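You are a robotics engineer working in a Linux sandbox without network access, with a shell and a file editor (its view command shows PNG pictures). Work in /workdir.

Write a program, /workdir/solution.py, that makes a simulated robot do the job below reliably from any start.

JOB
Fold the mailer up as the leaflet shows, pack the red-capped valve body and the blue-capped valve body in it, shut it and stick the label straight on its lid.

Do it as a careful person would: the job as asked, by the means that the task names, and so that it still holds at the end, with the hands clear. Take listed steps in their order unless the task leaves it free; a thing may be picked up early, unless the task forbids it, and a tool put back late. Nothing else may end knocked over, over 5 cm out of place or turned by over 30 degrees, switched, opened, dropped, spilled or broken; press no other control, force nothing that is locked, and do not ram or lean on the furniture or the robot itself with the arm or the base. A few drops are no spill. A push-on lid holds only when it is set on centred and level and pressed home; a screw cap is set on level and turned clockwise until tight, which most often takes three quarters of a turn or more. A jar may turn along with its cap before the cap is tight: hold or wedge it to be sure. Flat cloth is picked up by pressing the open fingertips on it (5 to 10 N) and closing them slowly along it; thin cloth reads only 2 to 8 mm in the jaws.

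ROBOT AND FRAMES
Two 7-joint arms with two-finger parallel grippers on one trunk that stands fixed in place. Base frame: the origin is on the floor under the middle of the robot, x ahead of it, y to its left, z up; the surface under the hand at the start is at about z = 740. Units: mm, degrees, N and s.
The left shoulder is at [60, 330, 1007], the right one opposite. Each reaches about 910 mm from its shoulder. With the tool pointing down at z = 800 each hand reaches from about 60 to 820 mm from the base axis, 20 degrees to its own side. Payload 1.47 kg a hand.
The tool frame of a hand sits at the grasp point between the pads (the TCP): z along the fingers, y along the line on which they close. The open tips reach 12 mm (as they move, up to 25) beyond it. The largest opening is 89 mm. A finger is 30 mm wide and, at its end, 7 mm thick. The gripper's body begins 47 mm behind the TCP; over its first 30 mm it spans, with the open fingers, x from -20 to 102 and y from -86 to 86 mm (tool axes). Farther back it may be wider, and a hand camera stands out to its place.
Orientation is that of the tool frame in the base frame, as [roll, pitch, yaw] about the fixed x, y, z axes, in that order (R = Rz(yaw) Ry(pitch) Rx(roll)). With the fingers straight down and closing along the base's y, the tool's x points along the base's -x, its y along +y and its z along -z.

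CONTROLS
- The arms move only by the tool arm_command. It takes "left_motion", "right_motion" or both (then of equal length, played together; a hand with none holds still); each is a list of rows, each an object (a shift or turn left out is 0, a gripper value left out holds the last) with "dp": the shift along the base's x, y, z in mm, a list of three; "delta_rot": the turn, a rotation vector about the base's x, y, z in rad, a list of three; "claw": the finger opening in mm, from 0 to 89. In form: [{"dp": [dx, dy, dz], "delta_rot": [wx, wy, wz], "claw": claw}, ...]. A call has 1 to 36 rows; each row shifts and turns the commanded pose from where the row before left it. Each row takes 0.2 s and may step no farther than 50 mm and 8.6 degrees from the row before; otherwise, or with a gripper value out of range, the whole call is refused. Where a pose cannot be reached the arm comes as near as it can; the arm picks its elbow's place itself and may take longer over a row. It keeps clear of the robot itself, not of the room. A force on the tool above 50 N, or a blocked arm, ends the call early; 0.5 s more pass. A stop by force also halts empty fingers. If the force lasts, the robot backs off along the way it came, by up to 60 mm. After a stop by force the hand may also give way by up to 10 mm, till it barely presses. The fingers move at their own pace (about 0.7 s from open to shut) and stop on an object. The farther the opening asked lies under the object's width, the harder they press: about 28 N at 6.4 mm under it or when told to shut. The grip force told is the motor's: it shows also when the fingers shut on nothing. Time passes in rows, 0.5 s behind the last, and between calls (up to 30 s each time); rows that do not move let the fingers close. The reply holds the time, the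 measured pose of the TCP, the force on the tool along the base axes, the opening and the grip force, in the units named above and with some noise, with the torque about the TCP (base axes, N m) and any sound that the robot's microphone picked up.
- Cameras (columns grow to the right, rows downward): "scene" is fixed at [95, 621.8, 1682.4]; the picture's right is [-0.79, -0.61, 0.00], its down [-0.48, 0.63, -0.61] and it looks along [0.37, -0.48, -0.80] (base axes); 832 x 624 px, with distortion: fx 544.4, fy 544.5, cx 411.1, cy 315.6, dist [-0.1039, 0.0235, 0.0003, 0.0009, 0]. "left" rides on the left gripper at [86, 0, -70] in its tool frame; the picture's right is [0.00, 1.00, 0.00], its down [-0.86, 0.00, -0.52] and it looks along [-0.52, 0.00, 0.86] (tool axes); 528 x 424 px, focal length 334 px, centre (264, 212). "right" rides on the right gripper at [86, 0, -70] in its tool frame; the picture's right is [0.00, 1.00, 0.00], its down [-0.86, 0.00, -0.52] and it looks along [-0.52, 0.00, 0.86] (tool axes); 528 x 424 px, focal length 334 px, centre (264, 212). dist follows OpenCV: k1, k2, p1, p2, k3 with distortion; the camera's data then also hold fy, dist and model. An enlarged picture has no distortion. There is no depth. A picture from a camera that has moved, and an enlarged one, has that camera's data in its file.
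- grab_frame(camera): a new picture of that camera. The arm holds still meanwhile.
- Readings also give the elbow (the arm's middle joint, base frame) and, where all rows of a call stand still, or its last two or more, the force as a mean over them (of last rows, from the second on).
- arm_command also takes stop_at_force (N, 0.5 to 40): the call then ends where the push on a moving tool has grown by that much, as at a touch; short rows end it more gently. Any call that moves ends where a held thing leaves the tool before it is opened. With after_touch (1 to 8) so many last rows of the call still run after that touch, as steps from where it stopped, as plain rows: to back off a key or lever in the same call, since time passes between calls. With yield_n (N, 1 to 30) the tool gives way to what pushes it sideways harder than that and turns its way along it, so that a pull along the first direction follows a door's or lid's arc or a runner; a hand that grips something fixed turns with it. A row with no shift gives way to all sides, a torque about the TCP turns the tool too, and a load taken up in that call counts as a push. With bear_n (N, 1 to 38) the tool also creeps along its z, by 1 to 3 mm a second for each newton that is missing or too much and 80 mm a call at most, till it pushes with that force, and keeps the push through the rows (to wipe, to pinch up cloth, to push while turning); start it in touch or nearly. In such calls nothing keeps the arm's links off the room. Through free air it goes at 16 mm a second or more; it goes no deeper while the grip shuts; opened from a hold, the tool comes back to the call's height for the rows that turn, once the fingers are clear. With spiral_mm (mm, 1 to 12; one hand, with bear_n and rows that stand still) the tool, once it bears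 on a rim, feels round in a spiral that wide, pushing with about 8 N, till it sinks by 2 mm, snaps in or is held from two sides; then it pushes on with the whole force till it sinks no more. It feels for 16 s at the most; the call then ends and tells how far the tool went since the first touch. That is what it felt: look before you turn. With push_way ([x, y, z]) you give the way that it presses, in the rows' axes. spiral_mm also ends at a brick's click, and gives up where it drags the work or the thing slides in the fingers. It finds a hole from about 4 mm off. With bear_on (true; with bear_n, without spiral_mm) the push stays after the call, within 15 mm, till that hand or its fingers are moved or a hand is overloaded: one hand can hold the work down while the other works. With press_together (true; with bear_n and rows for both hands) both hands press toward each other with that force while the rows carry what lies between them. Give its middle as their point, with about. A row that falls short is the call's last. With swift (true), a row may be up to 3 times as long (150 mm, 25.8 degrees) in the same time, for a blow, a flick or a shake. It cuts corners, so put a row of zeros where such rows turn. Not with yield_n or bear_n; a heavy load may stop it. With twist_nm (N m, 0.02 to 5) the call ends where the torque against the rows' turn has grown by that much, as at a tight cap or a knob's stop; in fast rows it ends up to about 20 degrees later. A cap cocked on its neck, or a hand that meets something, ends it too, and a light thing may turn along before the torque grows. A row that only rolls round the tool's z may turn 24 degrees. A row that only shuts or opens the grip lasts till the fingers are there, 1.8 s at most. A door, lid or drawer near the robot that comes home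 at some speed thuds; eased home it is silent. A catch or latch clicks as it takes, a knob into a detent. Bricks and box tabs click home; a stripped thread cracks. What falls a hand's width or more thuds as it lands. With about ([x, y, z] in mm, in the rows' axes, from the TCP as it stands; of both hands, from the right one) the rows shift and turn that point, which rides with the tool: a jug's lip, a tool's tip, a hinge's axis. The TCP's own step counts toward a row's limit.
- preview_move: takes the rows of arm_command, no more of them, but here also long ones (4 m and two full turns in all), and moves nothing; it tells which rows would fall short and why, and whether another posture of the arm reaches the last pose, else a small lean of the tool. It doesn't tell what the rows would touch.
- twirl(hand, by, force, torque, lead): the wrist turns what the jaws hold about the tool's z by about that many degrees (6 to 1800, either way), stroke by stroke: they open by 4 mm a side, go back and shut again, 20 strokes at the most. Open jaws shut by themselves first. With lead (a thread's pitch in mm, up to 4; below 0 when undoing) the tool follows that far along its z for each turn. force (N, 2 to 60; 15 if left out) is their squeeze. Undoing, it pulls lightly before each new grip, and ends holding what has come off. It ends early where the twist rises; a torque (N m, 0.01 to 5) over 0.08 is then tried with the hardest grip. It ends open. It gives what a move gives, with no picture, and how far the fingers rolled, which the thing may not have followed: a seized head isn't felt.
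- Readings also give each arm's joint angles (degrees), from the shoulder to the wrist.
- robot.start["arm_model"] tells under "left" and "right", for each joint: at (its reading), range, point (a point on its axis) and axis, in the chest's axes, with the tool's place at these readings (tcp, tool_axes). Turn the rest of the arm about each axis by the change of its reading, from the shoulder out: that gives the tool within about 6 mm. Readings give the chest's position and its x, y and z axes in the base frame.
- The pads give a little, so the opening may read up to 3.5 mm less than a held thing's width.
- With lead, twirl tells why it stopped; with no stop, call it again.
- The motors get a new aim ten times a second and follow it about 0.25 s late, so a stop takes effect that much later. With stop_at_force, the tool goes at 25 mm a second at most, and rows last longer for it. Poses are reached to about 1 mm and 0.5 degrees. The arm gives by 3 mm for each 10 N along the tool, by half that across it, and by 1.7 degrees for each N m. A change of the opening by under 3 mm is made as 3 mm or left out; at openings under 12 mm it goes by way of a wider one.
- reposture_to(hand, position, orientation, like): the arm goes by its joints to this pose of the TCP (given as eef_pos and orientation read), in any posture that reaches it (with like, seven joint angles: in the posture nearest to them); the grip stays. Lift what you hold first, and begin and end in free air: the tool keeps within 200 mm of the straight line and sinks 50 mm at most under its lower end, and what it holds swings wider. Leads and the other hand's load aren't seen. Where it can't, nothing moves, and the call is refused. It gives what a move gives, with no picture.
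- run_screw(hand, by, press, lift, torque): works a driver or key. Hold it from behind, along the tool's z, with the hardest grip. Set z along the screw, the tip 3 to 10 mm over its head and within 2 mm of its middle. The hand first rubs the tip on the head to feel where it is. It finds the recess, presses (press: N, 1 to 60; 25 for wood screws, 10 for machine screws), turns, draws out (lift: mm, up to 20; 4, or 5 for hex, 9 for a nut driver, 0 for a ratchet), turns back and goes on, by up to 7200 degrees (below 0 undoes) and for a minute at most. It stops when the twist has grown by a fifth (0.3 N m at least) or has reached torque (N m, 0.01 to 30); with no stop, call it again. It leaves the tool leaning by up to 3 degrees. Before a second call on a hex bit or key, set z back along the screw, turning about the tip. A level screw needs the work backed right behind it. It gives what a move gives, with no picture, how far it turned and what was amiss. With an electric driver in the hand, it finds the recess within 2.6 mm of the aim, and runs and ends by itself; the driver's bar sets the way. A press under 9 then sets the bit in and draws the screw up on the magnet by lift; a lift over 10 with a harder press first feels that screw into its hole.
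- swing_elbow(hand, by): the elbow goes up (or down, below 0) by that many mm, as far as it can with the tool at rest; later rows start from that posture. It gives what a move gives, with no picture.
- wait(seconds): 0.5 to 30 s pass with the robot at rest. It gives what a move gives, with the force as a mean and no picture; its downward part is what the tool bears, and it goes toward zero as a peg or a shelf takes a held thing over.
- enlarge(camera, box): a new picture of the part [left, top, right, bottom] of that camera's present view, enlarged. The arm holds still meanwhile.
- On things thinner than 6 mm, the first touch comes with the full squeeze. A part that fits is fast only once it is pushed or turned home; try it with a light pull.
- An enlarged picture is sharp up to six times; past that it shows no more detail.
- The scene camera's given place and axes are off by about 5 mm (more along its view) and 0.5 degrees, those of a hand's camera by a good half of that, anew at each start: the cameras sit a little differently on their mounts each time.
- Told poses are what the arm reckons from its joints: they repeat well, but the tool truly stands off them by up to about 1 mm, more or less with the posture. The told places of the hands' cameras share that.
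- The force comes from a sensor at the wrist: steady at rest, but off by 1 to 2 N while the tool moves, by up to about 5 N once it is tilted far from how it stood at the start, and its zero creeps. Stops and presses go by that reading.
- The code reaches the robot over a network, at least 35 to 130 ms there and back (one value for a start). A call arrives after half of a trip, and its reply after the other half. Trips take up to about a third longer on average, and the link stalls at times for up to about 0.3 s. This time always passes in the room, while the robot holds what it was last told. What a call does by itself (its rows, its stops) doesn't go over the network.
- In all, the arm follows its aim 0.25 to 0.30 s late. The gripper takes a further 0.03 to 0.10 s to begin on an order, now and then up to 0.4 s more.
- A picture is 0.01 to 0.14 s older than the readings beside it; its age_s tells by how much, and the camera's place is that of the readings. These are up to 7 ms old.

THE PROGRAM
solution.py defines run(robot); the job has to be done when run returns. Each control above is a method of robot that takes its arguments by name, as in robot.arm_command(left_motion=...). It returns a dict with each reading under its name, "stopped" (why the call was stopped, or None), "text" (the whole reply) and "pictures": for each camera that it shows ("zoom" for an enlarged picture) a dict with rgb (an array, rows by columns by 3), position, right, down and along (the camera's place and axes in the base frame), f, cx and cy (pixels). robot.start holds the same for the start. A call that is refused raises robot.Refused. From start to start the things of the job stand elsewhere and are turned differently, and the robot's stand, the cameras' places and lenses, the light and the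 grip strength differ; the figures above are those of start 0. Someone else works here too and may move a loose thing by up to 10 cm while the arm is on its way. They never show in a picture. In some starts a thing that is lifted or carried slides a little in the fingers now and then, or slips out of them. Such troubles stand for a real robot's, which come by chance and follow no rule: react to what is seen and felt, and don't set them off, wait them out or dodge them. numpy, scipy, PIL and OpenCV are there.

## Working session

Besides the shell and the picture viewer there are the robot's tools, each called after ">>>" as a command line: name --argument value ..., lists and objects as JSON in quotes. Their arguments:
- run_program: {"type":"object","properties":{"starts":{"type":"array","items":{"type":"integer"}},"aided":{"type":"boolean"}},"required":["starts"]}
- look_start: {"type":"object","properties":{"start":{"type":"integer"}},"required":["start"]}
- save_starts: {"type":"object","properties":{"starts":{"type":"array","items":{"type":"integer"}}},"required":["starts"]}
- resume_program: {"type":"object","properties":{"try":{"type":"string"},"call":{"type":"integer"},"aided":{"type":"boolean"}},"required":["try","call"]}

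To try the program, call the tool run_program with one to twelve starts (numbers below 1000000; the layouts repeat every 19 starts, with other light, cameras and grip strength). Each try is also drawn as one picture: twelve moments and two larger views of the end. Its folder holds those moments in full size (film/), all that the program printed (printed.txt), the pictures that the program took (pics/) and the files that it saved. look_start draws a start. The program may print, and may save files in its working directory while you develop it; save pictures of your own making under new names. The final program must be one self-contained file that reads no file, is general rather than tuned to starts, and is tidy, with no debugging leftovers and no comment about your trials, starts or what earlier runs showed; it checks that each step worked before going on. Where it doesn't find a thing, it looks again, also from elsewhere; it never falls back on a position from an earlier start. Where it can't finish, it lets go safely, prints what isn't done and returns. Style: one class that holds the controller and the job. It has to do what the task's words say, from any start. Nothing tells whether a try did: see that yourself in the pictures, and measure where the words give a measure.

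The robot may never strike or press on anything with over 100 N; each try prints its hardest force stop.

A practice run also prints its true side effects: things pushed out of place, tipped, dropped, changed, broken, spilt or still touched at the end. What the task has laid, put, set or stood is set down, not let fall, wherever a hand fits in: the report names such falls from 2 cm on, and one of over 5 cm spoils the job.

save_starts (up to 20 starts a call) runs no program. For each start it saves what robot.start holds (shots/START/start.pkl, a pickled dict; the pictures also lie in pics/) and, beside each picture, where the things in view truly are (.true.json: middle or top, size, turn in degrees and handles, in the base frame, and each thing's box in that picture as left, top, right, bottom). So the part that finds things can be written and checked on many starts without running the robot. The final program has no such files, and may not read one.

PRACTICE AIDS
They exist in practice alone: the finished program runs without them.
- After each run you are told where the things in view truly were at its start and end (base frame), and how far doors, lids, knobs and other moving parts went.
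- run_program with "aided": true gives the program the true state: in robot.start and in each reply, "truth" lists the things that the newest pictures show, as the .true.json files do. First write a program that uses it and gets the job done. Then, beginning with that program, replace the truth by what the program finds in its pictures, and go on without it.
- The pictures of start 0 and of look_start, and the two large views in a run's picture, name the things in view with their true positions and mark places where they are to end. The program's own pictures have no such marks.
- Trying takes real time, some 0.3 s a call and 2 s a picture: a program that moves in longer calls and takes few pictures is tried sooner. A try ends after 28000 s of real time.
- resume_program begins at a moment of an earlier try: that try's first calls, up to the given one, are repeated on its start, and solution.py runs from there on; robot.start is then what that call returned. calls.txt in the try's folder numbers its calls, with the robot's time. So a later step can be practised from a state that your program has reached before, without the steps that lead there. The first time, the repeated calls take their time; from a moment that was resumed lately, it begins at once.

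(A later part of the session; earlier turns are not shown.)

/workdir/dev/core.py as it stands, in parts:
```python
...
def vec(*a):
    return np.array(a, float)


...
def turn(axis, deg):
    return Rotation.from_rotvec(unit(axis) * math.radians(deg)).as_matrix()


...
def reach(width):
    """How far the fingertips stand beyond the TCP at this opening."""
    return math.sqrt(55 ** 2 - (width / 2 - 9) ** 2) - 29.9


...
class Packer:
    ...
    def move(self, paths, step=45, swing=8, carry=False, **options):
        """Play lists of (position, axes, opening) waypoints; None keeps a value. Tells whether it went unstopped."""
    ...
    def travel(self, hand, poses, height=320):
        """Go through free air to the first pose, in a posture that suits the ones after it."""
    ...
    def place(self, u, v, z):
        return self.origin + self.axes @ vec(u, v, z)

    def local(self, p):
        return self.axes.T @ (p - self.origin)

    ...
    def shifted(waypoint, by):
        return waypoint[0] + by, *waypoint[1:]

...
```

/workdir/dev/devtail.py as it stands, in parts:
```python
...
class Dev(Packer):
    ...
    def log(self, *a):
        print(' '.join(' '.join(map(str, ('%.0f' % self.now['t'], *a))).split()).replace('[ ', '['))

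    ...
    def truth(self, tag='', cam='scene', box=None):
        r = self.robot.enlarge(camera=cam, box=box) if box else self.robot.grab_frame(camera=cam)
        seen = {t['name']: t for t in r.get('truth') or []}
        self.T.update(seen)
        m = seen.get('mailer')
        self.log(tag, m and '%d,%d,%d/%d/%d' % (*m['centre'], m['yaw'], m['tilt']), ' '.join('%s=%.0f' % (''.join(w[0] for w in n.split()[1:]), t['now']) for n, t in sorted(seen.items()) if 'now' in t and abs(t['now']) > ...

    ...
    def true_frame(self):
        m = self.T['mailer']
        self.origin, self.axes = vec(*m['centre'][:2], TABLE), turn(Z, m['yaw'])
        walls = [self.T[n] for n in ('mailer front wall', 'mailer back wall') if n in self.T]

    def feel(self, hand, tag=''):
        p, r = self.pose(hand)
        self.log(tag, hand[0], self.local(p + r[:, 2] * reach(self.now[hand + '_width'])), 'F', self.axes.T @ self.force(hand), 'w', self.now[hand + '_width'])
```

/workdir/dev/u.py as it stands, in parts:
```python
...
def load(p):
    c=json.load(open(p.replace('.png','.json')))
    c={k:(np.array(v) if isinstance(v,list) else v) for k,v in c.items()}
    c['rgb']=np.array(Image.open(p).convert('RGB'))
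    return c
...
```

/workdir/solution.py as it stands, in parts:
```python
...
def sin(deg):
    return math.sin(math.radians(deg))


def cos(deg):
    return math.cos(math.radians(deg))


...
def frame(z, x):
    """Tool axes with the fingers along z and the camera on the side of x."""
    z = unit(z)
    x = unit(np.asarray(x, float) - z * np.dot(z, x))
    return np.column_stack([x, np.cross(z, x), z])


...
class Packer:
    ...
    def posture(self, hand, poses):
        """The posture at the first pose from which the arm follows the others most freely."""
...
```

```bash
cd /workdir; ls runs/051_start0 runs/051_start0/pics | tail -30; cat dev/u.py; cat dev/p dev/g dev/mont.py; python3 -c "
import json
for t in json.load(open('shots/0/pics/000_scene.true.json')): print(t)
" | cut -c1-400
```

```text
printed.txt
solution.py

runs/051_start0/pics:
369_scene.json
369_scene.png
370_scene.json
370_scene.png
374_right.json
374_right.png
376_scene.json
376_scene.png
378_scene.json
378_scene.png
380_scene.json
380_scene.png
382_scene.json
382_scene.png
384_scene.json
384_scene.png
386_scene.json
386_scene.png
388_scene.json
388_scene.png
390_scene.json
390_scene.png
393_zoom.json
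393_zoom.png
397_zoom.json
397_zoom.png
import json,glob,numpy as np,cv2,os
from PIL import Image
def load(p):
    c=json.load(open(p.replace('.png','.json')))
    c={k:(np.array(v) if isinstance(v,list) else v) for k,v in c.items()}
    c['rgb']=np.array(Image.open(p).convert('RGB'))
    return c
def proj(c,P):
    P=np.asarray(P,float)-c['position']
    z=P@c['along']; x=P@c['right']/z; y=P@c['down']/z
    if 'dist' in c:
        k1,k2,p1,p2,k3=c['dist']; r=x*x+y*y; g=1+k1*r+k2*r*r+k3*r**3
        x,y=x*g+2*p1*x*y+p2*(r+2*x*x), y*g+p1*(r+2*y*y)+2*p2*x*y
    return np.stack([c['f']*x+c['cx'],c.get('fy',c['f'])*y+c['cy']],-1),z
def ray(c,u,v):
    d=c['along']+c['right']*(u-c['cx'])/c['f']+c['down']*(v-c['cy'])/c['f']
    return d/np.linalg.norm(d)
def hit(c,u,v,z):
    d=ray(c,u,v); return c['position']+d*(z-c['position'][2])/d[2]
def ortho(cs,o,ex,ey,xr,yr,s):
    X,Y=np.meshgrid(np.arange(xr[0],xr[1],1/s),np.arange(yr[0],yr[1],1/s))
    P=np.asarray(o)+X[...,None]*np.asarray(ex)+Y[...,None]*np.asarray(ey)
    out=np.zeros(X.shape+(3,),np.uint8)
    for c in cs:
        uv,z=proj(c,P); h,w=c['rgb'].shape[:2]
        ok=(uv[...,0]>1)&(uv[...,0]<w-2)&(uv[...,1]>1)&(uv[...,1]<h-2)&(z>0)
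        im=cv2.remap(c['rgb'],uv[...,0].astype('f4'),uv[...,1].astype('f4'),cv2.INTER_CUBIC)
        out[ok]=im[ok]
    return out
#!/bin/bash
# head of the newest printed.txt (the part that the reply cuts off)
f=$(ls -d /workdir/runs/* | tail -1)/printed.txt; head -c -1900 $f | cut -c1-${1:-130}
#!/bin/bash
PYTHONPATH=/workdir/dev:$PYTHONPATH python3 "$@"
import sys
from PIL import Image
def mont(fs,out,cols=3,w=None,gain=1):
    ims=[Image.open(f).convert('RGB') for f in fs]
    w=w or ims[0].width; h=int(w*ims[0].height/ims[0].width)
    rows=(len(ims)+cols-1)//cols
    W=Image.new('RGB',(w*cols,h*rows))
    for j,im in enumerate(ims): W.paste(im.resize((w,h),Image.LANCZOS).point(lambda v:min(255,int(255*(v/255)**(1/gain)))),((j%cols)*w,(j//cols)*h))
    W.save(out)
if __name__=='__main__':
    mont(sys.argv[4:],'/tmp/m.png',int(sys.argv[1]),int(sys.argv[2]),float(sys.argv[3]))
time_s
things
```

View /workdir/start0/pics/000_scene.png

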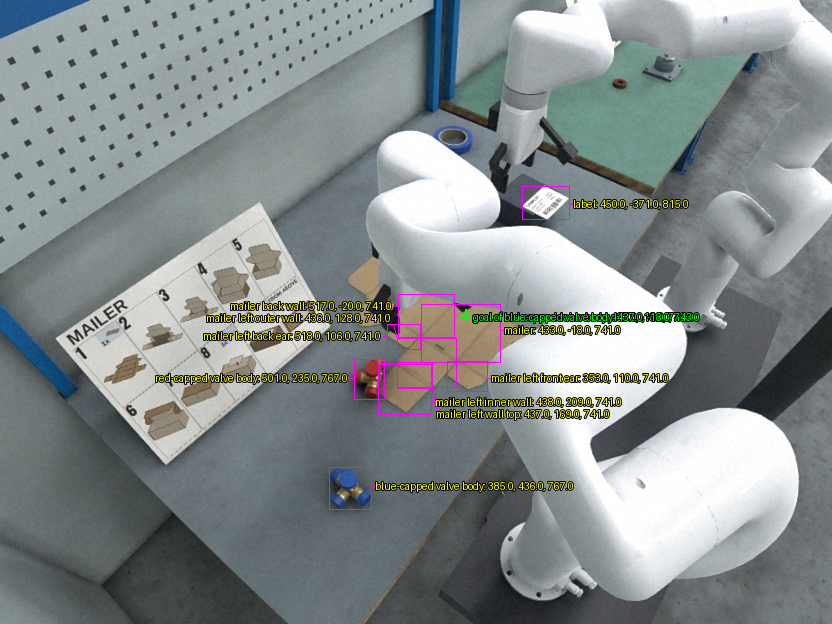

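View /tmp/leaf.png

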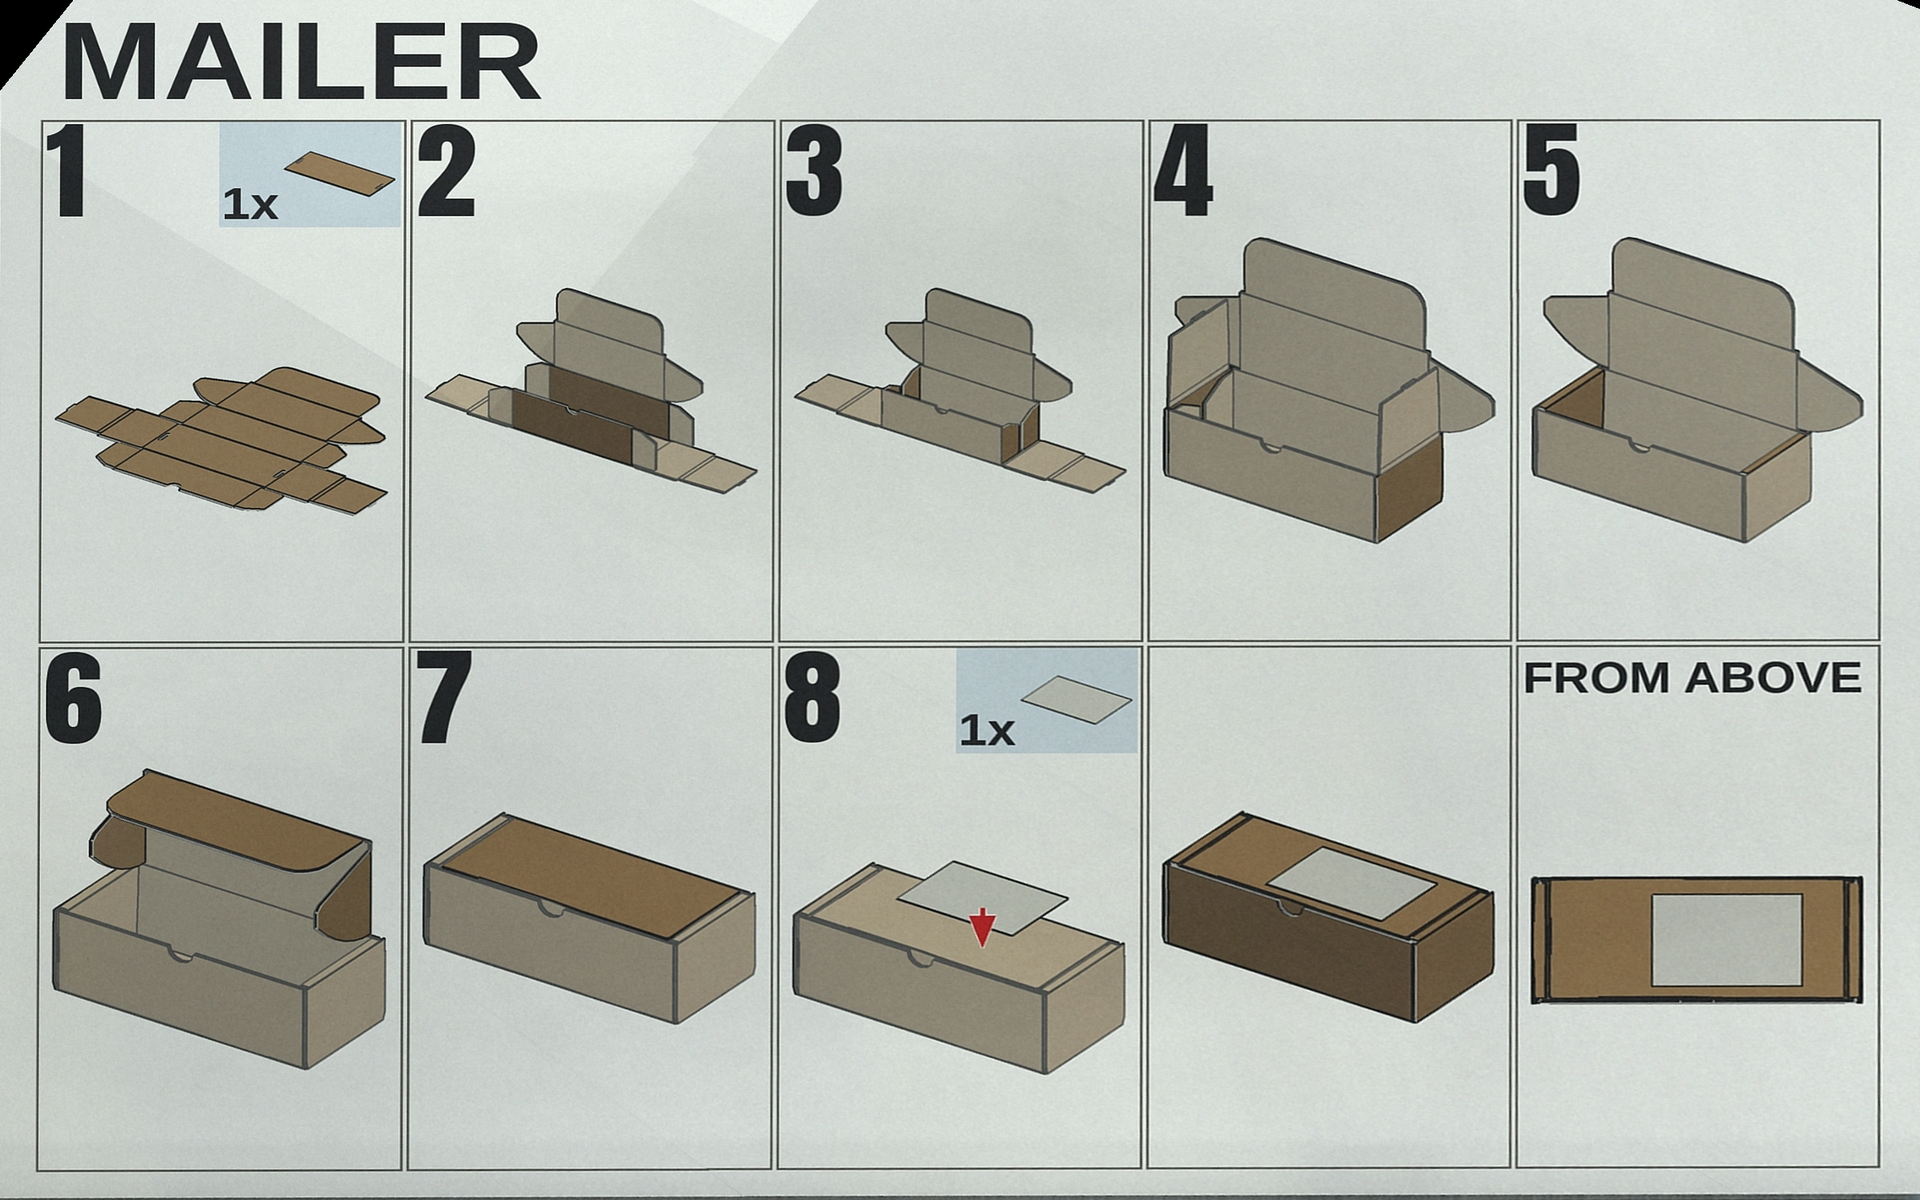

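```bash
cd /workdir; python3 -c "
import json
for t in json.load(open('shots/0/pics/000_scene.true.json'))['things']: print(t)
" | cut -c1-330; python3 -c "
import json,glob
for s in range(19):
    T={}
    for f in glob.glob('shots/%d/pics/*.true.json'%s):
        for t in json.load(open(f))['things']: T[t['name']]=t
    o=[]
    for n in ('mailer','label','label feeder','red-capped valve body','blue-capped valve body'):
        t=T.get(n); o.append('%s %s'%(n[:3], t and '%d,%d/%d/%d'%(*t['centre'][:2],t['yaw'],t.get('tilt',0))))
    print(s,' | '.join(o), [n for n in T if not n.startswith(('mailer','label','red','blue','goal'))])
"
```

```text
{'name': 'mailer', 'centre': [433.0, -18.0, 741.0], 'size': [216.0, 93.0, 3.0], 'yaw': -91.0, 'tilt': 0, 'foot_top_z': [740.0, 743.0], 'box': [421, 304, 500, 362]}
{'name': 'red-capped valve body', 'centre': [501.0, 235.0, 767.0], 'size': [78.0, 54.0, 54.0], 'yaw': 120.0, 'tilt': 0, 'foot_top_z': [740.0, 794.0], 'box': [354, 359, 384, 399]}
{'name': 'mailer inside', 'top': [437.0, -18.0, 743.0], 'size': [172.0, 66.0], 'yaw': -91.0}
{'name': 'blue-capped valve body', 'centre': [385.0, 436.0, 767.0], 'size': [78.0, 54.0, 54.0], 'yaw': 178.0, 'tilt': 0, 'foot_top_z': [740.0, 794.0], 'box': [329, 467, 371, 509]}
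{'name': 'label', 'centre': [450.0, -371.0, 815.0], 'size': [100.0, 70.0, 0.0], 'yaw': -93.0, 'tilt': 0, 'foot_top_z': [815.0, 816.0], 'box': [522, 186, 569, 219]}
{'name': 'mailer left inner wall', 'centre': [438.0, 209.0, 741.0], 'handles': [[439.0, 239.0, 741.0]], 'moves': 'turns', 'axis': [1.0, -0.02, 0.0], 'pivot': [437.0, 172.0, 741.0], 'now': -0.0, 'shut_open': [90.0, 0.0], 'box': [378, 364, 431, 414]}
{'name': 'mailer left wall top', 'centre': [437.0, 169.0, 741.0], 'moves': 'turns', 'axis': [1.0, -0.02, 0.0], 'pivot': [437.0, 166.0, 741.0], 'now': -0.0, 'shut_open': [90.0, 0.0], 'box': [397, 362, 432, 388]}
{'name': 'mailer right outer wall', 'centre': [429.0, -164.0, 741.0], 'moves': 'turns', 'axis': [-1.0, 0.02, 0.0], 'pivot': [430.0, -126.0, 741.0], 'now': -0.0, 'shut_open': [90.0, 0.0]}
{'name': 'mailer left outer wall', 'centre': [436.0, 128.0, 741.0], 'moves': 'turns', 'axis': [1.0, -0.02, 0.0], 'pivot': [435.0, 91.0, 741.0], 'now': -0.0, 'shut_open': [90.0, 0.0], 'box': [397, 338, 456, 387]}
{'name': 'mailer right back ear', 'centre': [512.0, -145.0, 741.0], 'handles': [[508.0, -159.0, 741.0]], 'moves': 'turns', 'axis': [-1.0, 0.02, 0.0], 'pivot': [515.0, -125.0, 741.0], 'now': 0.0, 'shut_open': [90.0, 0.0]}
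{'name': 'mailer right wall top', 'centre': [428.0, -204.0, 741.0], 'moves': 'turns', 'axis': [-1.0, 0.02, 0.0], 'pivot': [428.0, -201.0, 741.0], 'now': 0.0, 'shut_open': [90.0, 0.0]}
{'name': 'mailer left front ear', 'centre': [353.0, 110.0, 741.0], 'handles': [[357.0, 124.0, 741.0]], 'moves': 'turns', 'axis': [1.0, -0.02, 0.0], 'pivot': [351.0, 89.0, 741.0], 'now': -0.0, 'shut_open': [90.0, 0.0], 'box': [447, 361, 487, 391]}
{'name': 'mailer right front ear', 'centre': [347.0, -141.0, 741.0], 'handles': [[350.0, -155.0, 741.0]], 'moves': 'turns', 'axis': [-1.0, 0.02, 0.0], 'pivot': [345.0, -120.0, 741.0], 'now': -0.0, 'shut_open': [90.0, 0.0]}
{'name': 'mailer right inner wall', 'centre': [427.0, -244.0, 741.0], 'handles': [[426.0, -274.0, 741.0]], 'moves': 'turns', 'axis': [-1.0, 0.02, 0.0], 'pivot': [428.0, -208.0, 741.0], 'now': 0.0, 'shut_open': [90.0, 0.0]}
{'name': 'mailer left back ear', 'centre': [518.0, 106.0, 741.0], 'handles': [[515.0, 120.0, 741.0]], 'moves': 'turns', 'axis': [1.0, -0.02, 0.0], 'pivot': [520.0, 85.0, 741.0], 'now': 0.0, 'shut_open': [90.0, 0.0], 'box': [387, 324, 420, 349]}
{'name': 'mailer back wall', 'centre': [517.0, -20.0, 741.0], 'moves': 'turns', 'axis': [-0.02, -1.0, 0.0], 'pivot': [479.0, -19.0, 741.0], 'now': -0.0, 'shut_open': [90.0, 0.0], 'box': [398, 294, 454, 337]}
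0 mai 433,-18/-91/0 | lab 450,-371/-93/0 | lab None | red 501,235/120/0 | blu 385,436/178/0 []
1 mai 512,-7/-84/0 | lab 636,-392/-66/0 | lab None | red 693,255/63/0 | blu 667,352/175/0 []
2 mai 375,-112/-126/0 | lab 440,-474/-66/0 | lab 483,-454/-66/0 | red 325,251/-172/0 | blu 427,250/-104/0 []
3 mai 357,75/-110/0 | lab 441,-243/-108/0 | lab 487,-257/-108/0 | red 298,304/-41/0 | blu 402,527/-66/0 ['leaflet']
4 mai 360,-16/-103/0 | lab 468,-425/-55/0 | lab None | red 320,342/66/0 | blu 525,424/106/0 []
5 mai 356,68/-89/0 | lab 602,-321/-58/0 | lab None | red 571,237/-21/0 | blu 387,412/19/0 []
6 mai 494,-72/-98/0 | lab 610,-397/-52/0 | lab None | red 647,319/-168/0 | blu 430,261/-84/0 []
7 mai 497,-48/-102/0 | lab 658,-431/-102/0 | lab None | red 671,189/8/0 | blu 596,313/-9/0 []
8 mai 550,-41/-106/0 | lab 487,-457/-119/0 | lab None | red 695,268/90/0 | blu 555,371/-166/0 []
9 mai 523,-67/-65/0 | lab 463,-449/-80/0 | lab None | red 387,430/-37/0 | blu 427,321/149/0 []
10 mai 394,180/-95/0 | lab 641,-265/-73/0 | lab None | red 640,285/-14/0 | blu 579,443/-90/0 []
11 mai 482,-99/-107/0 | lab 486,-442/-115/0 | lab None | red 360,103/153/0 | blu 550,362/-97/0 []
12 mai 552,5/-50/0 | lab 435,-315/-74/0 | lab 481,-302/-74/0 | red 660,279/125/0 | blu 417,263/13/0 []
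13 mai 360,-38/-115/0 | lab 328,-341/-68/0 | lab None | red 324,338/155/0 | blu 398,478/72/0 []
14 mai 355,-22/-95/0 | lab 601,-363/-101/0 | lab None | red 683,243/95/0 | blu 594,139/-16/0 []
15 mai 418,-15/-107/0 | lab 525,-447/-53/0 | lab None | red 354,327/-128/0 | blu 555,299/30/0 []
16 mai 519,94/173/0 | lab 340,-405/-113/0 | lab None | red 316,402/-33/0 | blu 519,336/-143/0 ['leaflet']
17 mai 456,-32/-99/0 | lab 357,-398/-69/0 | lab 402,-381/-69/0 | red 529,365/-135/0 | blu 360,231/-44/0 []
18 mai 368,-31/-89/0 | lab 651,-379/-72/0 | lab None | red 390,453/-5/0 | blu 645,328/-21/0 []
```

```bash
cd /workdir; cat > dev/e3.py <<'E'


def run(robot):
  try:
    b = Dev(robot); b.quiet = True; b.truth(); b.true_frame()
    t = b.T['label']; c = vec(*t['centre']); a = turn(Z, t['yaw'])
    print(t)
    def view(eye, at, up):
        along = unit(at - eye); right = unit(np.cross(along, up)); down = np.cross(along, right)
        r = np.column_stack([-.52 * along - .854 * down, right, .854 * along - .52 * down])
        return eye - r @ vec(86, 0, -70), r, None
    for eye in (c + 230 * Z, c + a @ vec(-170, -110, 60), ):
        w = view(eye, c, X if eye[2] > 1000 else Z)
        b.travel('right', [w]); b.truth('', 'right'); b.truth('', 'right', [164, 132, 364, 292])
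    print(b.T['label'], b.T.get('label feeder'))
  except (Trouble, robot.Refused) as e: print('TROUBLE', e)
E
dev/mk core.py fold.py lid.py devtail.py const.py e3.py; python3 - <<'E'
import numpy as np
from scipy.spatial.transform import Rotation as R
def unit(v): return np.array(v)/np.linalg.norm(v)
a=R.from_euler('z',-100,degrees=True).as_matrix(); c=np.array([463,-366,815.])
for eye,up in ((c+[0,0,230],[1,0,0]),(c+a@[-170,-110,60],[0,0,1])):
    along=unit(c-eye); right=unit(np.cross(along,up)); down=np.cross(along,right)
    r=np.column_stack([-.52*along-.854*down,right,.854*along-.52*down]); print(np.linalg.det(r), eye-r@[86,0,-70], r[:,2], r[:,0])
E
```

```text
0.999716 [ 425.956 -366.     940.5  ] [ 0.52   0.    -0.854] [0.854 0.    0.52 ]
0.999716 [ 419.09136067 -262.08022222  809.79319071] [ 0.37618722 -0.89033257  0.25594352] [-0.09961533  0.23576232  0.96654483]
```

```bash
cd /workdir; python3 - <<'E'
s=open('dev/e3.py').read()
s=s.replace("(c + 230 * Z, c + a @ vec(-170, -110, 60), )","(c + 230 * Z, c + a @ vec(150, -120, 15), )").replace("X if eye[2] > 1000 else Z","-X if eye[2] > 1000 else -Z")
open('dev/e3.py','w').write(s)
E
dev/mk core.py fold.py lid.py devtail.py const.py e3.py
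```

```text
(no output)
```

>>> resume_program --try "051_start0" --call 345 --aided true

```text
start 0: the program ran to its end; ended at 533 s after 10 calls; force stops 0; side effects: none; picture: runs/052_start0/film.png
truly, at the start (base frame, mm): mailer middle [433.0, -18.0, 741.0], turned -91.0 degrees; red-capped valve body middle [501.0, 235.0, 767.0], turned 120.0 degrees; mailer inside top [437.0, -18.0, 743.0], turned -91.0 degrees; blue-capped valve body middle [385.0, 436.0, 767.0], turned 178.0 degrees; label middle [450.0, -371.0, 815.0], turned -93.0 degrees; mailer left inner wall middle [438.0, 209.0, 741.0], turned to -0.0 degrees (shut 90.0, open 0.0); mailer left wall top middle [437.0, 169.0, 741.0], turned to -0.0 degrees (shut 90.0, open 0.0); mailer right outer wall middle [429.0, -164.0, 741.0], turned to -0.0 degrees (shut 90.0, open 0.0); mailer left outer wall middle [436.0, 128.0, 741.0], turned to -0.0 degrees (shut 90.0, open 0.0); mailer right back ear middle [512.0, -145.0, 741.0], turned to 0.0 degrees (shut 90.0, open 0.0); mailer right wall top middle [428.0, -204.0, 741.0], turned to 0.0 degrees (shut 90.0, open 0.0); mailer left front ear middle [353.0, 110.0, 741.0], turned to -0.0 degrees (shut 90.0, open 0.0); mailer right front ear middle [347.0, -141.0, 741.0], turned to -0.0 degrees (shut 90.0, open 0.0); mailer right inner wall middle [427.0, -244.0, 741.0], turned to 0.0 degrees (shut 90.0, open 0.0); mailer left back ear middle [518.0, 106.0, 741.0], turned to 0.0 degrees (shut 90.0, open 0.0); mailer back wall middle [517.0, -20.0, 741.0], turned to -0.0 degrees (shut 90.0, open 0.0)
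truly, at the end (base frame, mm): mailer middle [433.0, -21.0, 741.0], turned -93.0 degrees; blue-capped valve body middle [442.0, 16.0, 770.0], turned 89.0 degrees; label middle [463.0, -366.0, 815.0], turned -100.0 degrees; label feeder middle [510.0, -374.0, 777.0], turned -99.0 degrees; mailer left wall top middle [439.0, 84.0, 817.0], turned to 83.3 degrees (shut 90.0, open 0.0); mailer right wall top middle [428.0, -126.0, 817.0], turned to 81.5 degrees (shut 90.0, open 0.0); mailer right outer wall middle [428.0, -129.0, 779.0], turned to 89.7 degrees (shut 90.0, open 0.0); mailer left outer wall middle [439.0, 88.0, 779.0], turned to 89.7 degrees (shut 90.0, open 0.0); mailer right front ear middle [401.0, -124.0, 778.0], turned to 89.4 degrees (shut 90.0, open 0.0); mailer right inner wall middle [428.0, -122.0, 781.0], turned to 97.9 degrees (shut 90.0, open 0.0); mailer left lid wing middle [442.0, 75.0, 788.0], turned to 91.7 degrees (shut 90.0, open 0.0); mailer left inner wall middle [439.0, 81.0, 781.0], turned to 96.1 degrees (shut 90.0, open 0.0); mailer right lid wing middle [432.0, -117.0, 788.0], turned to 92.1 degrees (shut 90.0, open 0.0); mailer lid middle [434.0, -21.0, 815.0], turned to 91.5 degrees (shut 90.0, open 0.0); mailer front wall middle [387.0, -18.0, 779.0], turned to 89.3 degrees (shut 90.0, open 0.0); mailer tuck flap middle [390.0, -18.0, 778.0], turned to 88.2 degrees (shut 90.0, open 0.0)
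truly, parts that move: mailer left inner wall turns from 90 (shut) to 0 (open) degrees: -0 at the start, -0 to 96.5 on the way, 96.1 at the end; mailer left wall top turns from 90 (shut) to 0 (open) degrees: -0 at the start, -0 to 83.3 on the way, 83.3 at the end; mailer right outer wall turns from 90 (shut) to 0 (open) degrees: -0 at the start, -0 to 89.7 on the way, 89.7 at the end; mailer left outer wall turns from 90 (shut) to 0 (open) degrees: -0 at the start, -0 to 89.7 on the way, 89.7 at the end; mailer right back ear turns from 90 (shut) to 0 (open) degrees: 0 at the start, 0 to 0 on the way, 0 at the end; mailer right wall top turns from 90 (shut) to 0 (open) degrees: 0 at the start, 0 to 81.5 on the way, 81.5 at the end; mailer left front ear turns from 90 (shut) to 0 (open) degrees: -0 at the start, -0 to 89.4 on the way, 89.4 at the end; mailer right front ear turns from 90 (shut) to 0 (open) degrees: -0 at the start, -0 to 89.4 on the way, 89.4 at the end
520 433,-21,741/-93/0 llw=92 l=92 rlw=92
{'name': 'label', 'centre': [463.0, -366.0, 815.0], 'size': [100.0, 70.0, 0.0], 'yaw': -100.0, 'tilt': 0, 'foot_top_z': [814.0, 816.0]}
520 travel right -2 [6.9 22.1 -14. 72.9 1.4 116.7 172.7]
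528 433,-21,741/-93/0 bw=91 fw=89 llw=92 l=92 rlw=92
528 433,-21,741/-93/0 bw=91 fw=89 llw=92 l=92 rlw=92 tf=88
528 travel right 21 [-28.6 -36.9 -14.1 147.9 49.8 68. 78.5]
533 433,-21,741/-93/0 fw=89 llw=92 l=92 rlw=92 tf=88
533 433,-21,741/-93/0 fw=89 llw=92 l=92 rlw=92 tf=88
{'name': 'label', 'centre': [463.0, -366.0, 815.0], 'size': [100.0, 70.0, 0.0], 'yaw': -100.0, 'tilt': 0, 'foot_top_z': [814.0, 816.0]} {'name': 'label feeder', 'centre': [510.0, -374.0, 777.0], 'size': [120.0, 118.0, 75.0], 'yaw': -99.0, 'tilt': 0, 'foot_top_z': [740.0, 815.0]}
```

```bash
cd /workdir; ls runs/052_start0/pics/*.png; python3 dev/mont.py 2 700 1.5 $(ls runs/052_start0/pics/*.png | tail -4)
```

```text
runs/052_start0/pics/398_zoom.png
runs/052_start0/pics/399_scene.png
runs/052_start0/pics/402_right.png
runs/052_start0/pics/403_zoom.png
runs/052_start0/pics/407_right.png
runs/052_start0/pics/408_zoom.png
```

View /tmp/m.png

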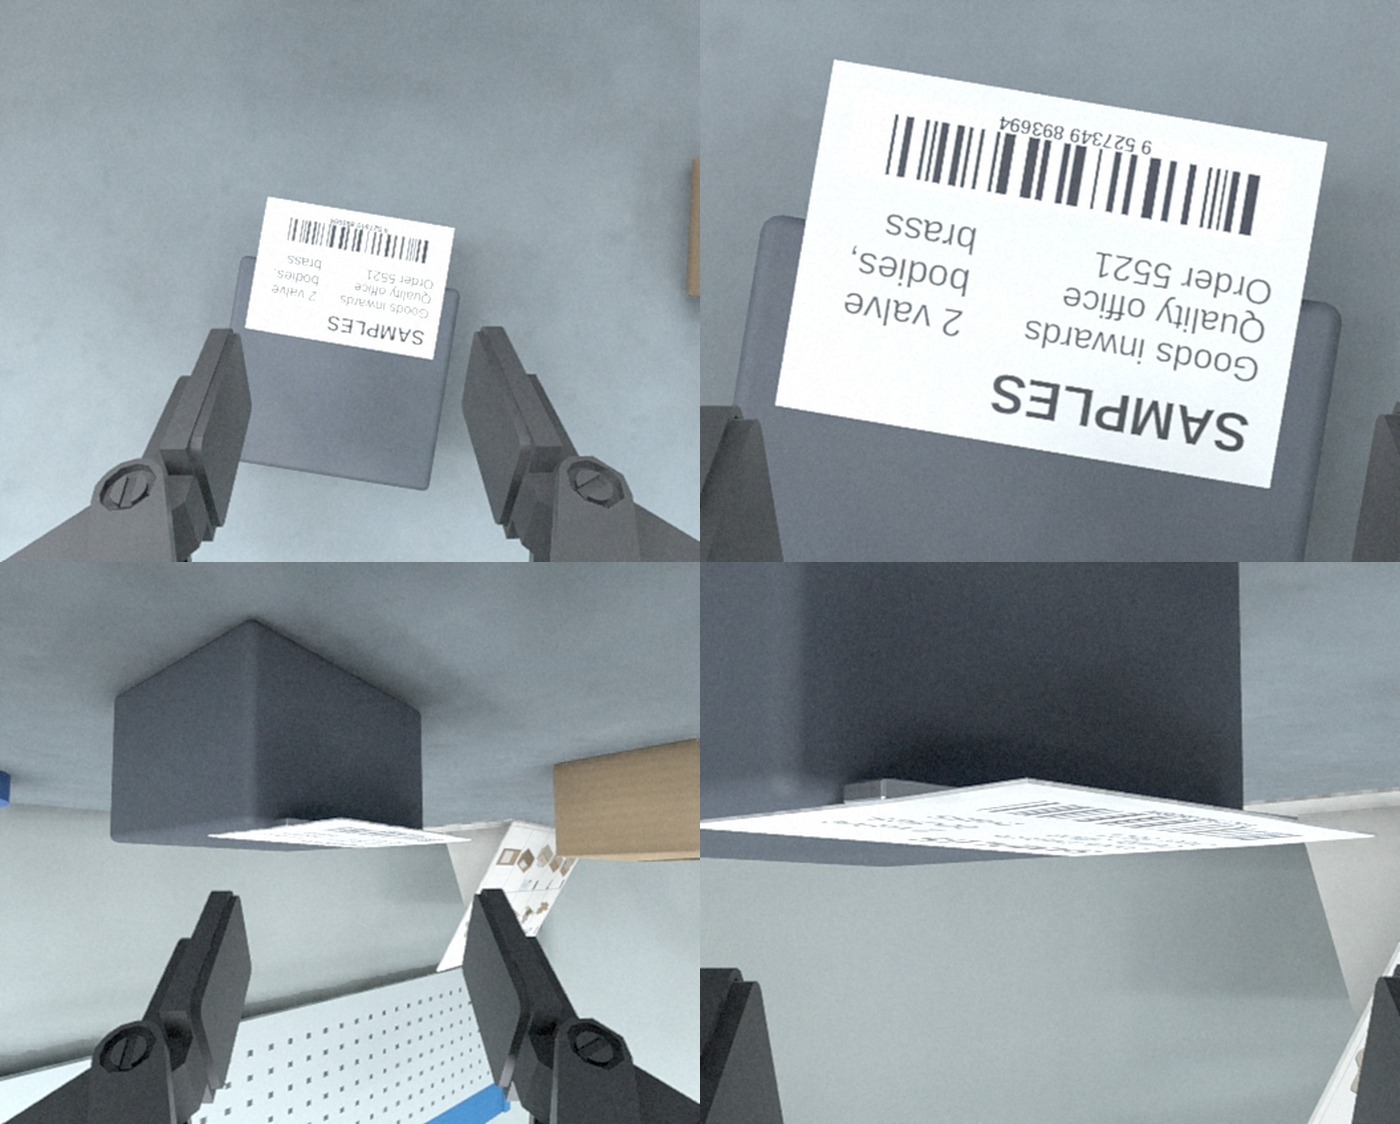

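```bash
cd /workdir; cat dev/mock.py; cat > /tmp/t1.py <<'E'
import sys; sys.path.insert(0,'/workdir')
import pickle, json, glob
from solution import *
class R: pass
r=R(); r.start=pickle.load(open('shots/0/start.pkl','rb'))
b=Dev(r)
L=[(450,-371,-93),(636,-392,-66),(440,-474,-66),(441,-243,-108),(468,-425,-55),(610,-397,-52),(658,-431,-102),(487,-457,-119),(641,-265,-73),(435,-315,-74),(328,-341,-68),(340,-405,-113),(357,-398,-69)]
def grip(c,yaw,psi,tilt,cam):
    a=turn(Z,yaw); along=a@vec(-sin(psi)*cos(tilt),cos(psi)*cos(tilt),-sin(tilt))
    r=frame(along,cam*np.cross(along,Z))
    return c+a@vec(40*psi/90,-25,0)-24*along, r
for tilt in (12,30):
  for x,y,yaw in L+[(430,0,-90),(490,0,-90)]:
    print(tilt,x,y,yaw,[ [int(b.posture('right',[grip(vec(x,y,815),yaw,psi,tilt,cam)]*2)[0]) for cam in (1,-1)] for psi in (0,30,60,90)])
E
python3 /tmp/t1.py
```

```text
"""kinematic stand-in to catch slips in the code before a real try"""
import sys,pickle,json,glob,numpy as np,runpy
from scipy.spatial.transform import Rotation as Rot
class Refused(Exception): pass
class M:
    Refused=Refused
    def __init__(s,n):
        s.start=pickle.load(open(f'/workdir/shots/{n}/start.pkl','rb')); s.r=dict(s.start); s.T={}
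        for f in glob.glob(f'/workdir/shots/{n}/pics/*.true.json'):
            for t in json.load(open(f))['things']: s.T[t['name']]=t
        s.r['text']=''; s.r['truth']=list(s.T.values())
    def rep(s,dt): s.r=dict(s.r); s.r['t']+=dt; return s.r
    def arm_command(s,**k):
        s.r=dict(s.r)
        for h in('left','right'):
            rows=k.get(h+'_motion',[]); assert len(rows)<=36
            for row in rows:
                n=len(rows)
                assert np.linalg.norm(row['dp'])<=50 and np.linalg.norm(row['delta_rot'])<=np.radians(8.6),row
                s.r[h+'_eef_pos']=(np.array(s.r[h+'_eef_pos'])+row['dp']).tolist()
                s.r[h+'_orientation']=(Rot.from_rotvec(row['delta_rot'])*Rot.from_euler('xyz',s.r[h+'_orientation'],degrees=True)).as_euler('xyz',degrees=True).tolist()
                if 'claw' in row: assert 0<=row['claw']<=89; s.r[h+'_width']=max(row['claw'],2.9)
        json.dumps(k)
        s.r["stopped"]="as was asked" if "stop_at_force" in k else None
        return s.rep(.5+.2*n)
    def reposture_to(s,hand,position,orientation,like=None):
        s.r=dict(s.r); s.r[hand+'_eef_pos']=position; s.r[hand+'_orientation']=orientation
        if like: s.r[hand+'_joint angles']=like
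        return s.rep(3)
    def wait(s,seconds): return s.rep(seconds)
    def grab_frame(s,camera): return s.r
    def enlarge(s,camera,box): r=dict(s.r); r['pictures']={'zoom':s.start['pictures'][camera]}; return r
if __name__=='__main__':
    g=runpy.run_path('/workdir/solution.py')
    for n in sys.argv[1:] or [0]: g['run'](M(int(n)))
12 450 -371 -93 [[-2, -3], [15, 13], [23, 20], [23, 20]]
12 636 -392 -66 [[22, 20], [23, 20], [6, 4], [-248, -242]]
12 440 -474 -66 [[23, 20], [23, 20], [23, 20], [-2, -5]]
12 441 -243 -108 [[13, 11], [-34, -33], [10, 8], [23, 20]]
12 468 -425 -55 [[23, 20], [23, 20], [23, 20], [-19, -22]]
12 610 -397 -52 [[23, 20], [23, 20], [-21, -24], [-350, -344]]
12 658 -431 -102 [[-2, -3], [22, 20], [23, 20], [7, 4]]
12 487 -457 -119 [[9, 8], [11, 9], [23, 20], [23, 20]]
12 641 -265 -73 [[13, 11], [23, 20], [23, 20], [-18, -21]]
12 435 -315 -74 [[0, -2], [22, 19], [23, 20], [23, 20]]
12 328 -341 -68 [[-1, -3], [20, 18], [23, 20], [23, 20]]
12 340 -405 -113 [[-267, -67], [-12, -14], [19, 17], [23, 20]]
12 357 -398 -69 [[7, 5], [23, 20], [23, 20], [23, 20]]
12 430 0 -90 [[23, 21], [17, 16], [18, 17], [23, 20]]
12 490 0 -90 [[23, 21], [8, 7], [22, 20], [23, 20]]
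30 450 -371 -93 [[0, -1], [12, 10], [23, 20], [23, 20]]
30 636 -392 -66 [[22, 20], [23, 20], [23, 20], [-114, -112]]
30 440 -474 -66 [[23, 20], [23, 20], [23, 20], [23, 20]]
30 441 -243 -108 [[11, 10], [-17, -16], [8, 5], [23, 20]]
30 468 -425 -55 [[23, 20], [23, 20], [23, 20], [22, 19]]
30 610 -397 -52 [[23, 20], [23, 20], [13, 10], [-197, -196]]
30 658 -431 -102 [[5, 7], [22, 20], [23, 20], [23, 20]]
30 487 -457 -119 [[15, 14], [15, 14], [23, 20], [23, 20]]
30 641 -265 -73 [[16, 15], [23, 20], [23, 20], [14, 11]]
30 435 -315 -74 [[2, 0], [17, 14], [23, 20], [23, 20]]
30 328 -341 -68 [[-8, -11], [11, 8], [23, 20], [23, 20]]
30 340 -405 -113 [[-168, -309], [-9, -13], [10, 8], [23, 20]]
30 357 -398 -69 [[1, 0], [22, 20], [23, 20], [23, 20]]
30 430 0 -90 [[23, 21], [18, 17], [22, 20], [23, 20]]
30 490 0 -90 [[23, 21], [9, 8], [22, 20], [23, 20]]
```

```bash
cd /workdir; cat > dev/label.py <<'E'

    def label(self, psi=60, tilt=12):
        t = self.T['label']; c = vec(*t['centre']); a = turn(Z, t['yaw'])
        along = vec(-sin(psi) * cos(tilt), cos(psi) * cos(tilt), -sin(tilt))

        def grip(centre, axes, width=None, back=0):
            r = axes @ frame(along, np.cross(along, Z))
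            return centre + axes @ vec(28, -28, 0) - (reach(0) + back) * r[:, 2], r, width

        away = self.shifted(grip(c, a, 26, 50), 0 * Z)
        self.travel('right', [away, grip(c, a)])
        self.move({'right': [grip(c, a, 26), grip(c, a, 12), grip(c, a, 0)]}, step=15)
        self.feel('right'); self.truth('', 'right')
        self.move({'right': grip(c + 15 * Z, a)}, step=4, carry=True)
        self.feel('right'); self.truth('', 'right')
        self.move({'right': grip(c + 60 * Z, a)}, step=12, carry=True)
        self.feel('right'); self.truth('', 'right'); self.log(self.T['label'])
        goal = self.place(19, 2, 86)
        self.move({'right': grip(goal + 50 * Z, self.axes)}, step=25, carry=True)
        self.feel('right'); self.truth('', 'right'); self.log(self.T['label'])
        eye = self.place(0, 0, 330)
        r = turn(self.axes[:, 1], 31.1) @ self.axes @ frame(-Z, -X)
        self.travel('left', [(eye - r @ vec(86, 0, -70), r, 0)])
        self.truth('', 'left'); self.log(self.T['label'], self.local(vec(*self.T['label']['centre'])))
        self.move({'right': grip(goal + 15 * Z, self.axes)}, step=12, carry=True)
        self.move({'right': grip(goal - 6 * Z, self.axes)}, step=3, carry=True, stop_at_force=3)
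        self.feel('right'); self.truth('', 'right'); self.truth('', 'left'); self.log(self.T['label'], self.local(vec(*self.T['label']['centre'])))
E
cat > dev/e3.py <<'E'


def run(robot):
  try:
    b = Dev(robot); b.quiet = True; b.truth(); b.true_frame()
    b.label()
  except (Trouble, robot.Refused) as e: print('TROUBLE', e)
E
dev/mk core.py fold.py lid.py label.py devtail.py const.py e3.py; python3 dev/mock.py 0 | cut -c1-120 | grep -v "mailer\|name"; python3 - <<'E'
import sys; sys.path.insert(0,'/workdir')
from solution import *
axes=turn(Z,-90); r = turn(axes[:, 1], 31.1) @ axes @ frame(-Z, -X); print(r@vec(-.52,0,.854), r[:,2])
r = turn(axes[:, 1], -31.1) @ axes @ frame(-Z, -X); print(r@vec(-.52,0,.854), r[:,2])
E
```

```text
0 433,-18,741/-91/0
0 travel right 23 [-45.7 -9.3 -16.3 135.7 60.5 103.3 -42.7]
7 r [379.5 -5.7 75. ] F [0. 0. 0.] w 2.9
7 433,-18,741/-91/0
8 r [379.5 -5.7 90. ] F [0. 0. 0.] w 2.9
8 433,-18,741/-91/0
10 r [379.5 -5.7 135. ] F [0. 0. 0.] w 2.9
10 433,-18,741/-91/0
13 r [46.8 -25.9 136. ] F [0. 0. 0.] w 2.9
13 433,-18,741/-91/0
13 travel left 20 [57.6 39.7 -4.9 46.5 -17.5 118.1 137.2]
18 433,-18,741/-91/0
21 r [46.8 -25.9 80. ] F [0. 0. 0.] w 2.9
21 433,-18,741/-91/0
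21 433,-18,741/-91/0
[ 0. -0. -1.] [-0.   0.5 -0.9]
[ 0.  -0.9 -0.5] [ 0.  -0.5 -0.9]
```

```bash
cd /workdir; sed -i 's/r = turn(self.axes\[:, 1\], 31.1) @ self.axes @ frame(-Z, -X)/r = turn(self.axes[:, 1], -31.1) @ self.axes @ frame(-Z, X)/' dev/label.py; dev/mk core.py fold.py lid.py label.py devtail.py const.py e3.py
```

```text
(no output)
```

>>> resume_program --try "051_start0" --call 345 --aided true

```text
start 0: the program crashed; ended at 520 s after 1 calls; force stops 0; side effects: none; picture: runs/053_start0/film.png
truly, at the start (base frame, mm): mailer middle [433.0, -18.0, 741.0], turned -91.0 degrees; red-capped valve body middle [501.0, 235.0, 767.0], turned 120.0 degrees; mailer inside top [437.0, -18.0, 743.0], turned -91.0 degrees; blue-capped valve body middle [385.0, 436.0, 767.0], turned 178.0 degrees; label middle [450.0, -371.0, 815.0], turned -93.0 degrees; mailer left inner wall middle [438.0, 209.0, 741.0], turned to -0.0 degrees (shut 90.0, open 0.0); mailer left wall top middle [437.0, 169.0, 741.0], turned to -0.0 degrees (shut 90.0, open 0.0); mailer right outer wall middle [429.0, -164.0, 741.0], turned to -0.0 degrees (shut 90.0, open 0.0); mailer left outer wall middle [436.0, 128.0, 741.0], turned to -0.0 degrees (shut 90.0, open 0.0); mailer right back ear middle [512.0, -145.0, 741.0], turned to 0.0 degrees (shut 90.0, open 0.0); mailer right wall top middle [428.0, -204.0, 741.0], turned to 0.0 degrees (shut 90.0, open 0.0); mailer left front ear middle [353.0, 110.0, 741.0], turned to -0.0 degrees (shut 90.0, open 0.0); mailer right front ear middle [347.0, -141.0, 741.0], turned to -0.0 degrees (shut 90.0, open 0.0); mailer right inner wall middle [427.0, -244.0, 741.0], turned to 0.0 degrees (shut 90.0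, open 0.0); mailer left back ear middle [518.0, 106.0, 741.0], turned to 0.0 degrees (shut 90.0, open 0.0); mailer back wall middle [517.0, -20.0, 741.0], turned to -0.0 degrees (shut 90.0, open 0.0)
truly, at the end (base frame, mm): label middle [463.0, -366.0, 815.0], turned -100.0 degrees; mailer left wall top middle [439.0, 84.0, 817.0], turned to 83.3 degrees (shut 90.0, open 0.0); mailer right wall top middle [428.0, -126.0, 817.0], turned to 81.5 degrees (shut 90.0, open 0.0); mailer left outer wall middle [439.0, 88.0, 779.0], turned to 89.7 degrees (shut 90.0, open 0.0); mailer left lid wing middle [442.0, 75.0, 788.0], turned to 91.7 degrees (shut 90.0, open 0.0); mailer left inner wall middle [439.0, 81.0, 781.0], turned to 96.1 degrees (shut 90.0, open 0.0); label feeder middle [510.0, -374.0, 777.0], turned -99.0 degrees; mailer right lid wing middle [432.0, -117.0, 788.0], turned to 92.1 degrees (shut 90.0, open 0.0); mailer right outer wall middle [428.0, -129.0, 779.0], turned to 89.7 degrees (shut 90.0, open 0.0); mailer right inner wall middle [428.0, -122.0, 781.0], turned to 97.9 degrees (shut 90.0, open 0.0); mailer right front ear middle [401.0, -124.0, 778.0], turned to 89.4 degrees (shut 90.0, open 0.0); mailer lid middle [434.0, -21.0, 815.0], turned to 91.5 degrees (shut 90.0, open 0.0); mailer front wall middle [387.0, -18.0, 779.0], turned to 89.3 degrees (shut 90.0, open 0.0); mailer tuck flap middle [390.0, -18.0, 778.0], turned to 88.2 degrees (shut 90.0, open 0.0); mailer back wall middle [479.0, -23.0, 779.0], turned to 91.0 degrees (shut 90.0, open 0.0); leaflet middle [790.0, 379.0, 873.0], turned -95.0 degrees
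truly, parts that move: mailer left inner wall turns from 90 (shut) to 0 (open) degrees: -0 at the start, -0 to 96.1 on the way, 96.1 at the end; mailer left wall top turns from 90 (shut) to 0 (open) degrees: -0 at the start, -0 to 83.3 on the way, 83.3 at the end; mailer right outer wall turns from 90 (shut) to 0 (open) degrees: -0 at the start, -0 to 89.7 on the way, 89.7 at the end; mailer left outer wall turns from 90 (shut) to 0 (open) degrees: -0 at the start, -0 to 89.7 on the way, 89.7 at the end; mailer right back ear turns from 90 (shut) to 0 (open) degrees: 0 at the start, 0 to 0 on the way, 0 at the end; mailer right wall top turns from 90 (shut) to 0 (open) degrees: 0 at the start, 0 to 81.5 on the way, 81.5 at the end; mailer left front ear turns from 90 (shut) to 0 (open) degrees: -0 at the start, -0 to -0 on the way, -0 at the end; mailer right front ear turns from 90 (shut) to 0 (open) degrees: -0 at the start, -0 to 89.4 on the way, 89.4 at the end
520 None bw=91 fw=89 llw=92 l=92 rlw=92 tf=88
Traceback (most recent call last):
  File "solution.py", line 704, in run
    b = Dev(robot); b.quiet = True; b.truth(); b.true_frame()
                                               ~~~~~~~~~~~~^^
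  File "solution.py", line 690, in true_frame
    m = self.T['mailer']
        ~~~~~~^^^^^^^^^^
KeyError: 'mailer'
```

```bash
cd /workdir; sed -i 's/b.truth(); b.true_frame()/b.truth(); b.origin, b.axes = vec(433, -21, TABLE), turn(Z, -93)/' dev/e3.py; dev/mk core.py fold.py lid.py label.py devtail.py const.py e3.py
```

```text
(no output)
```

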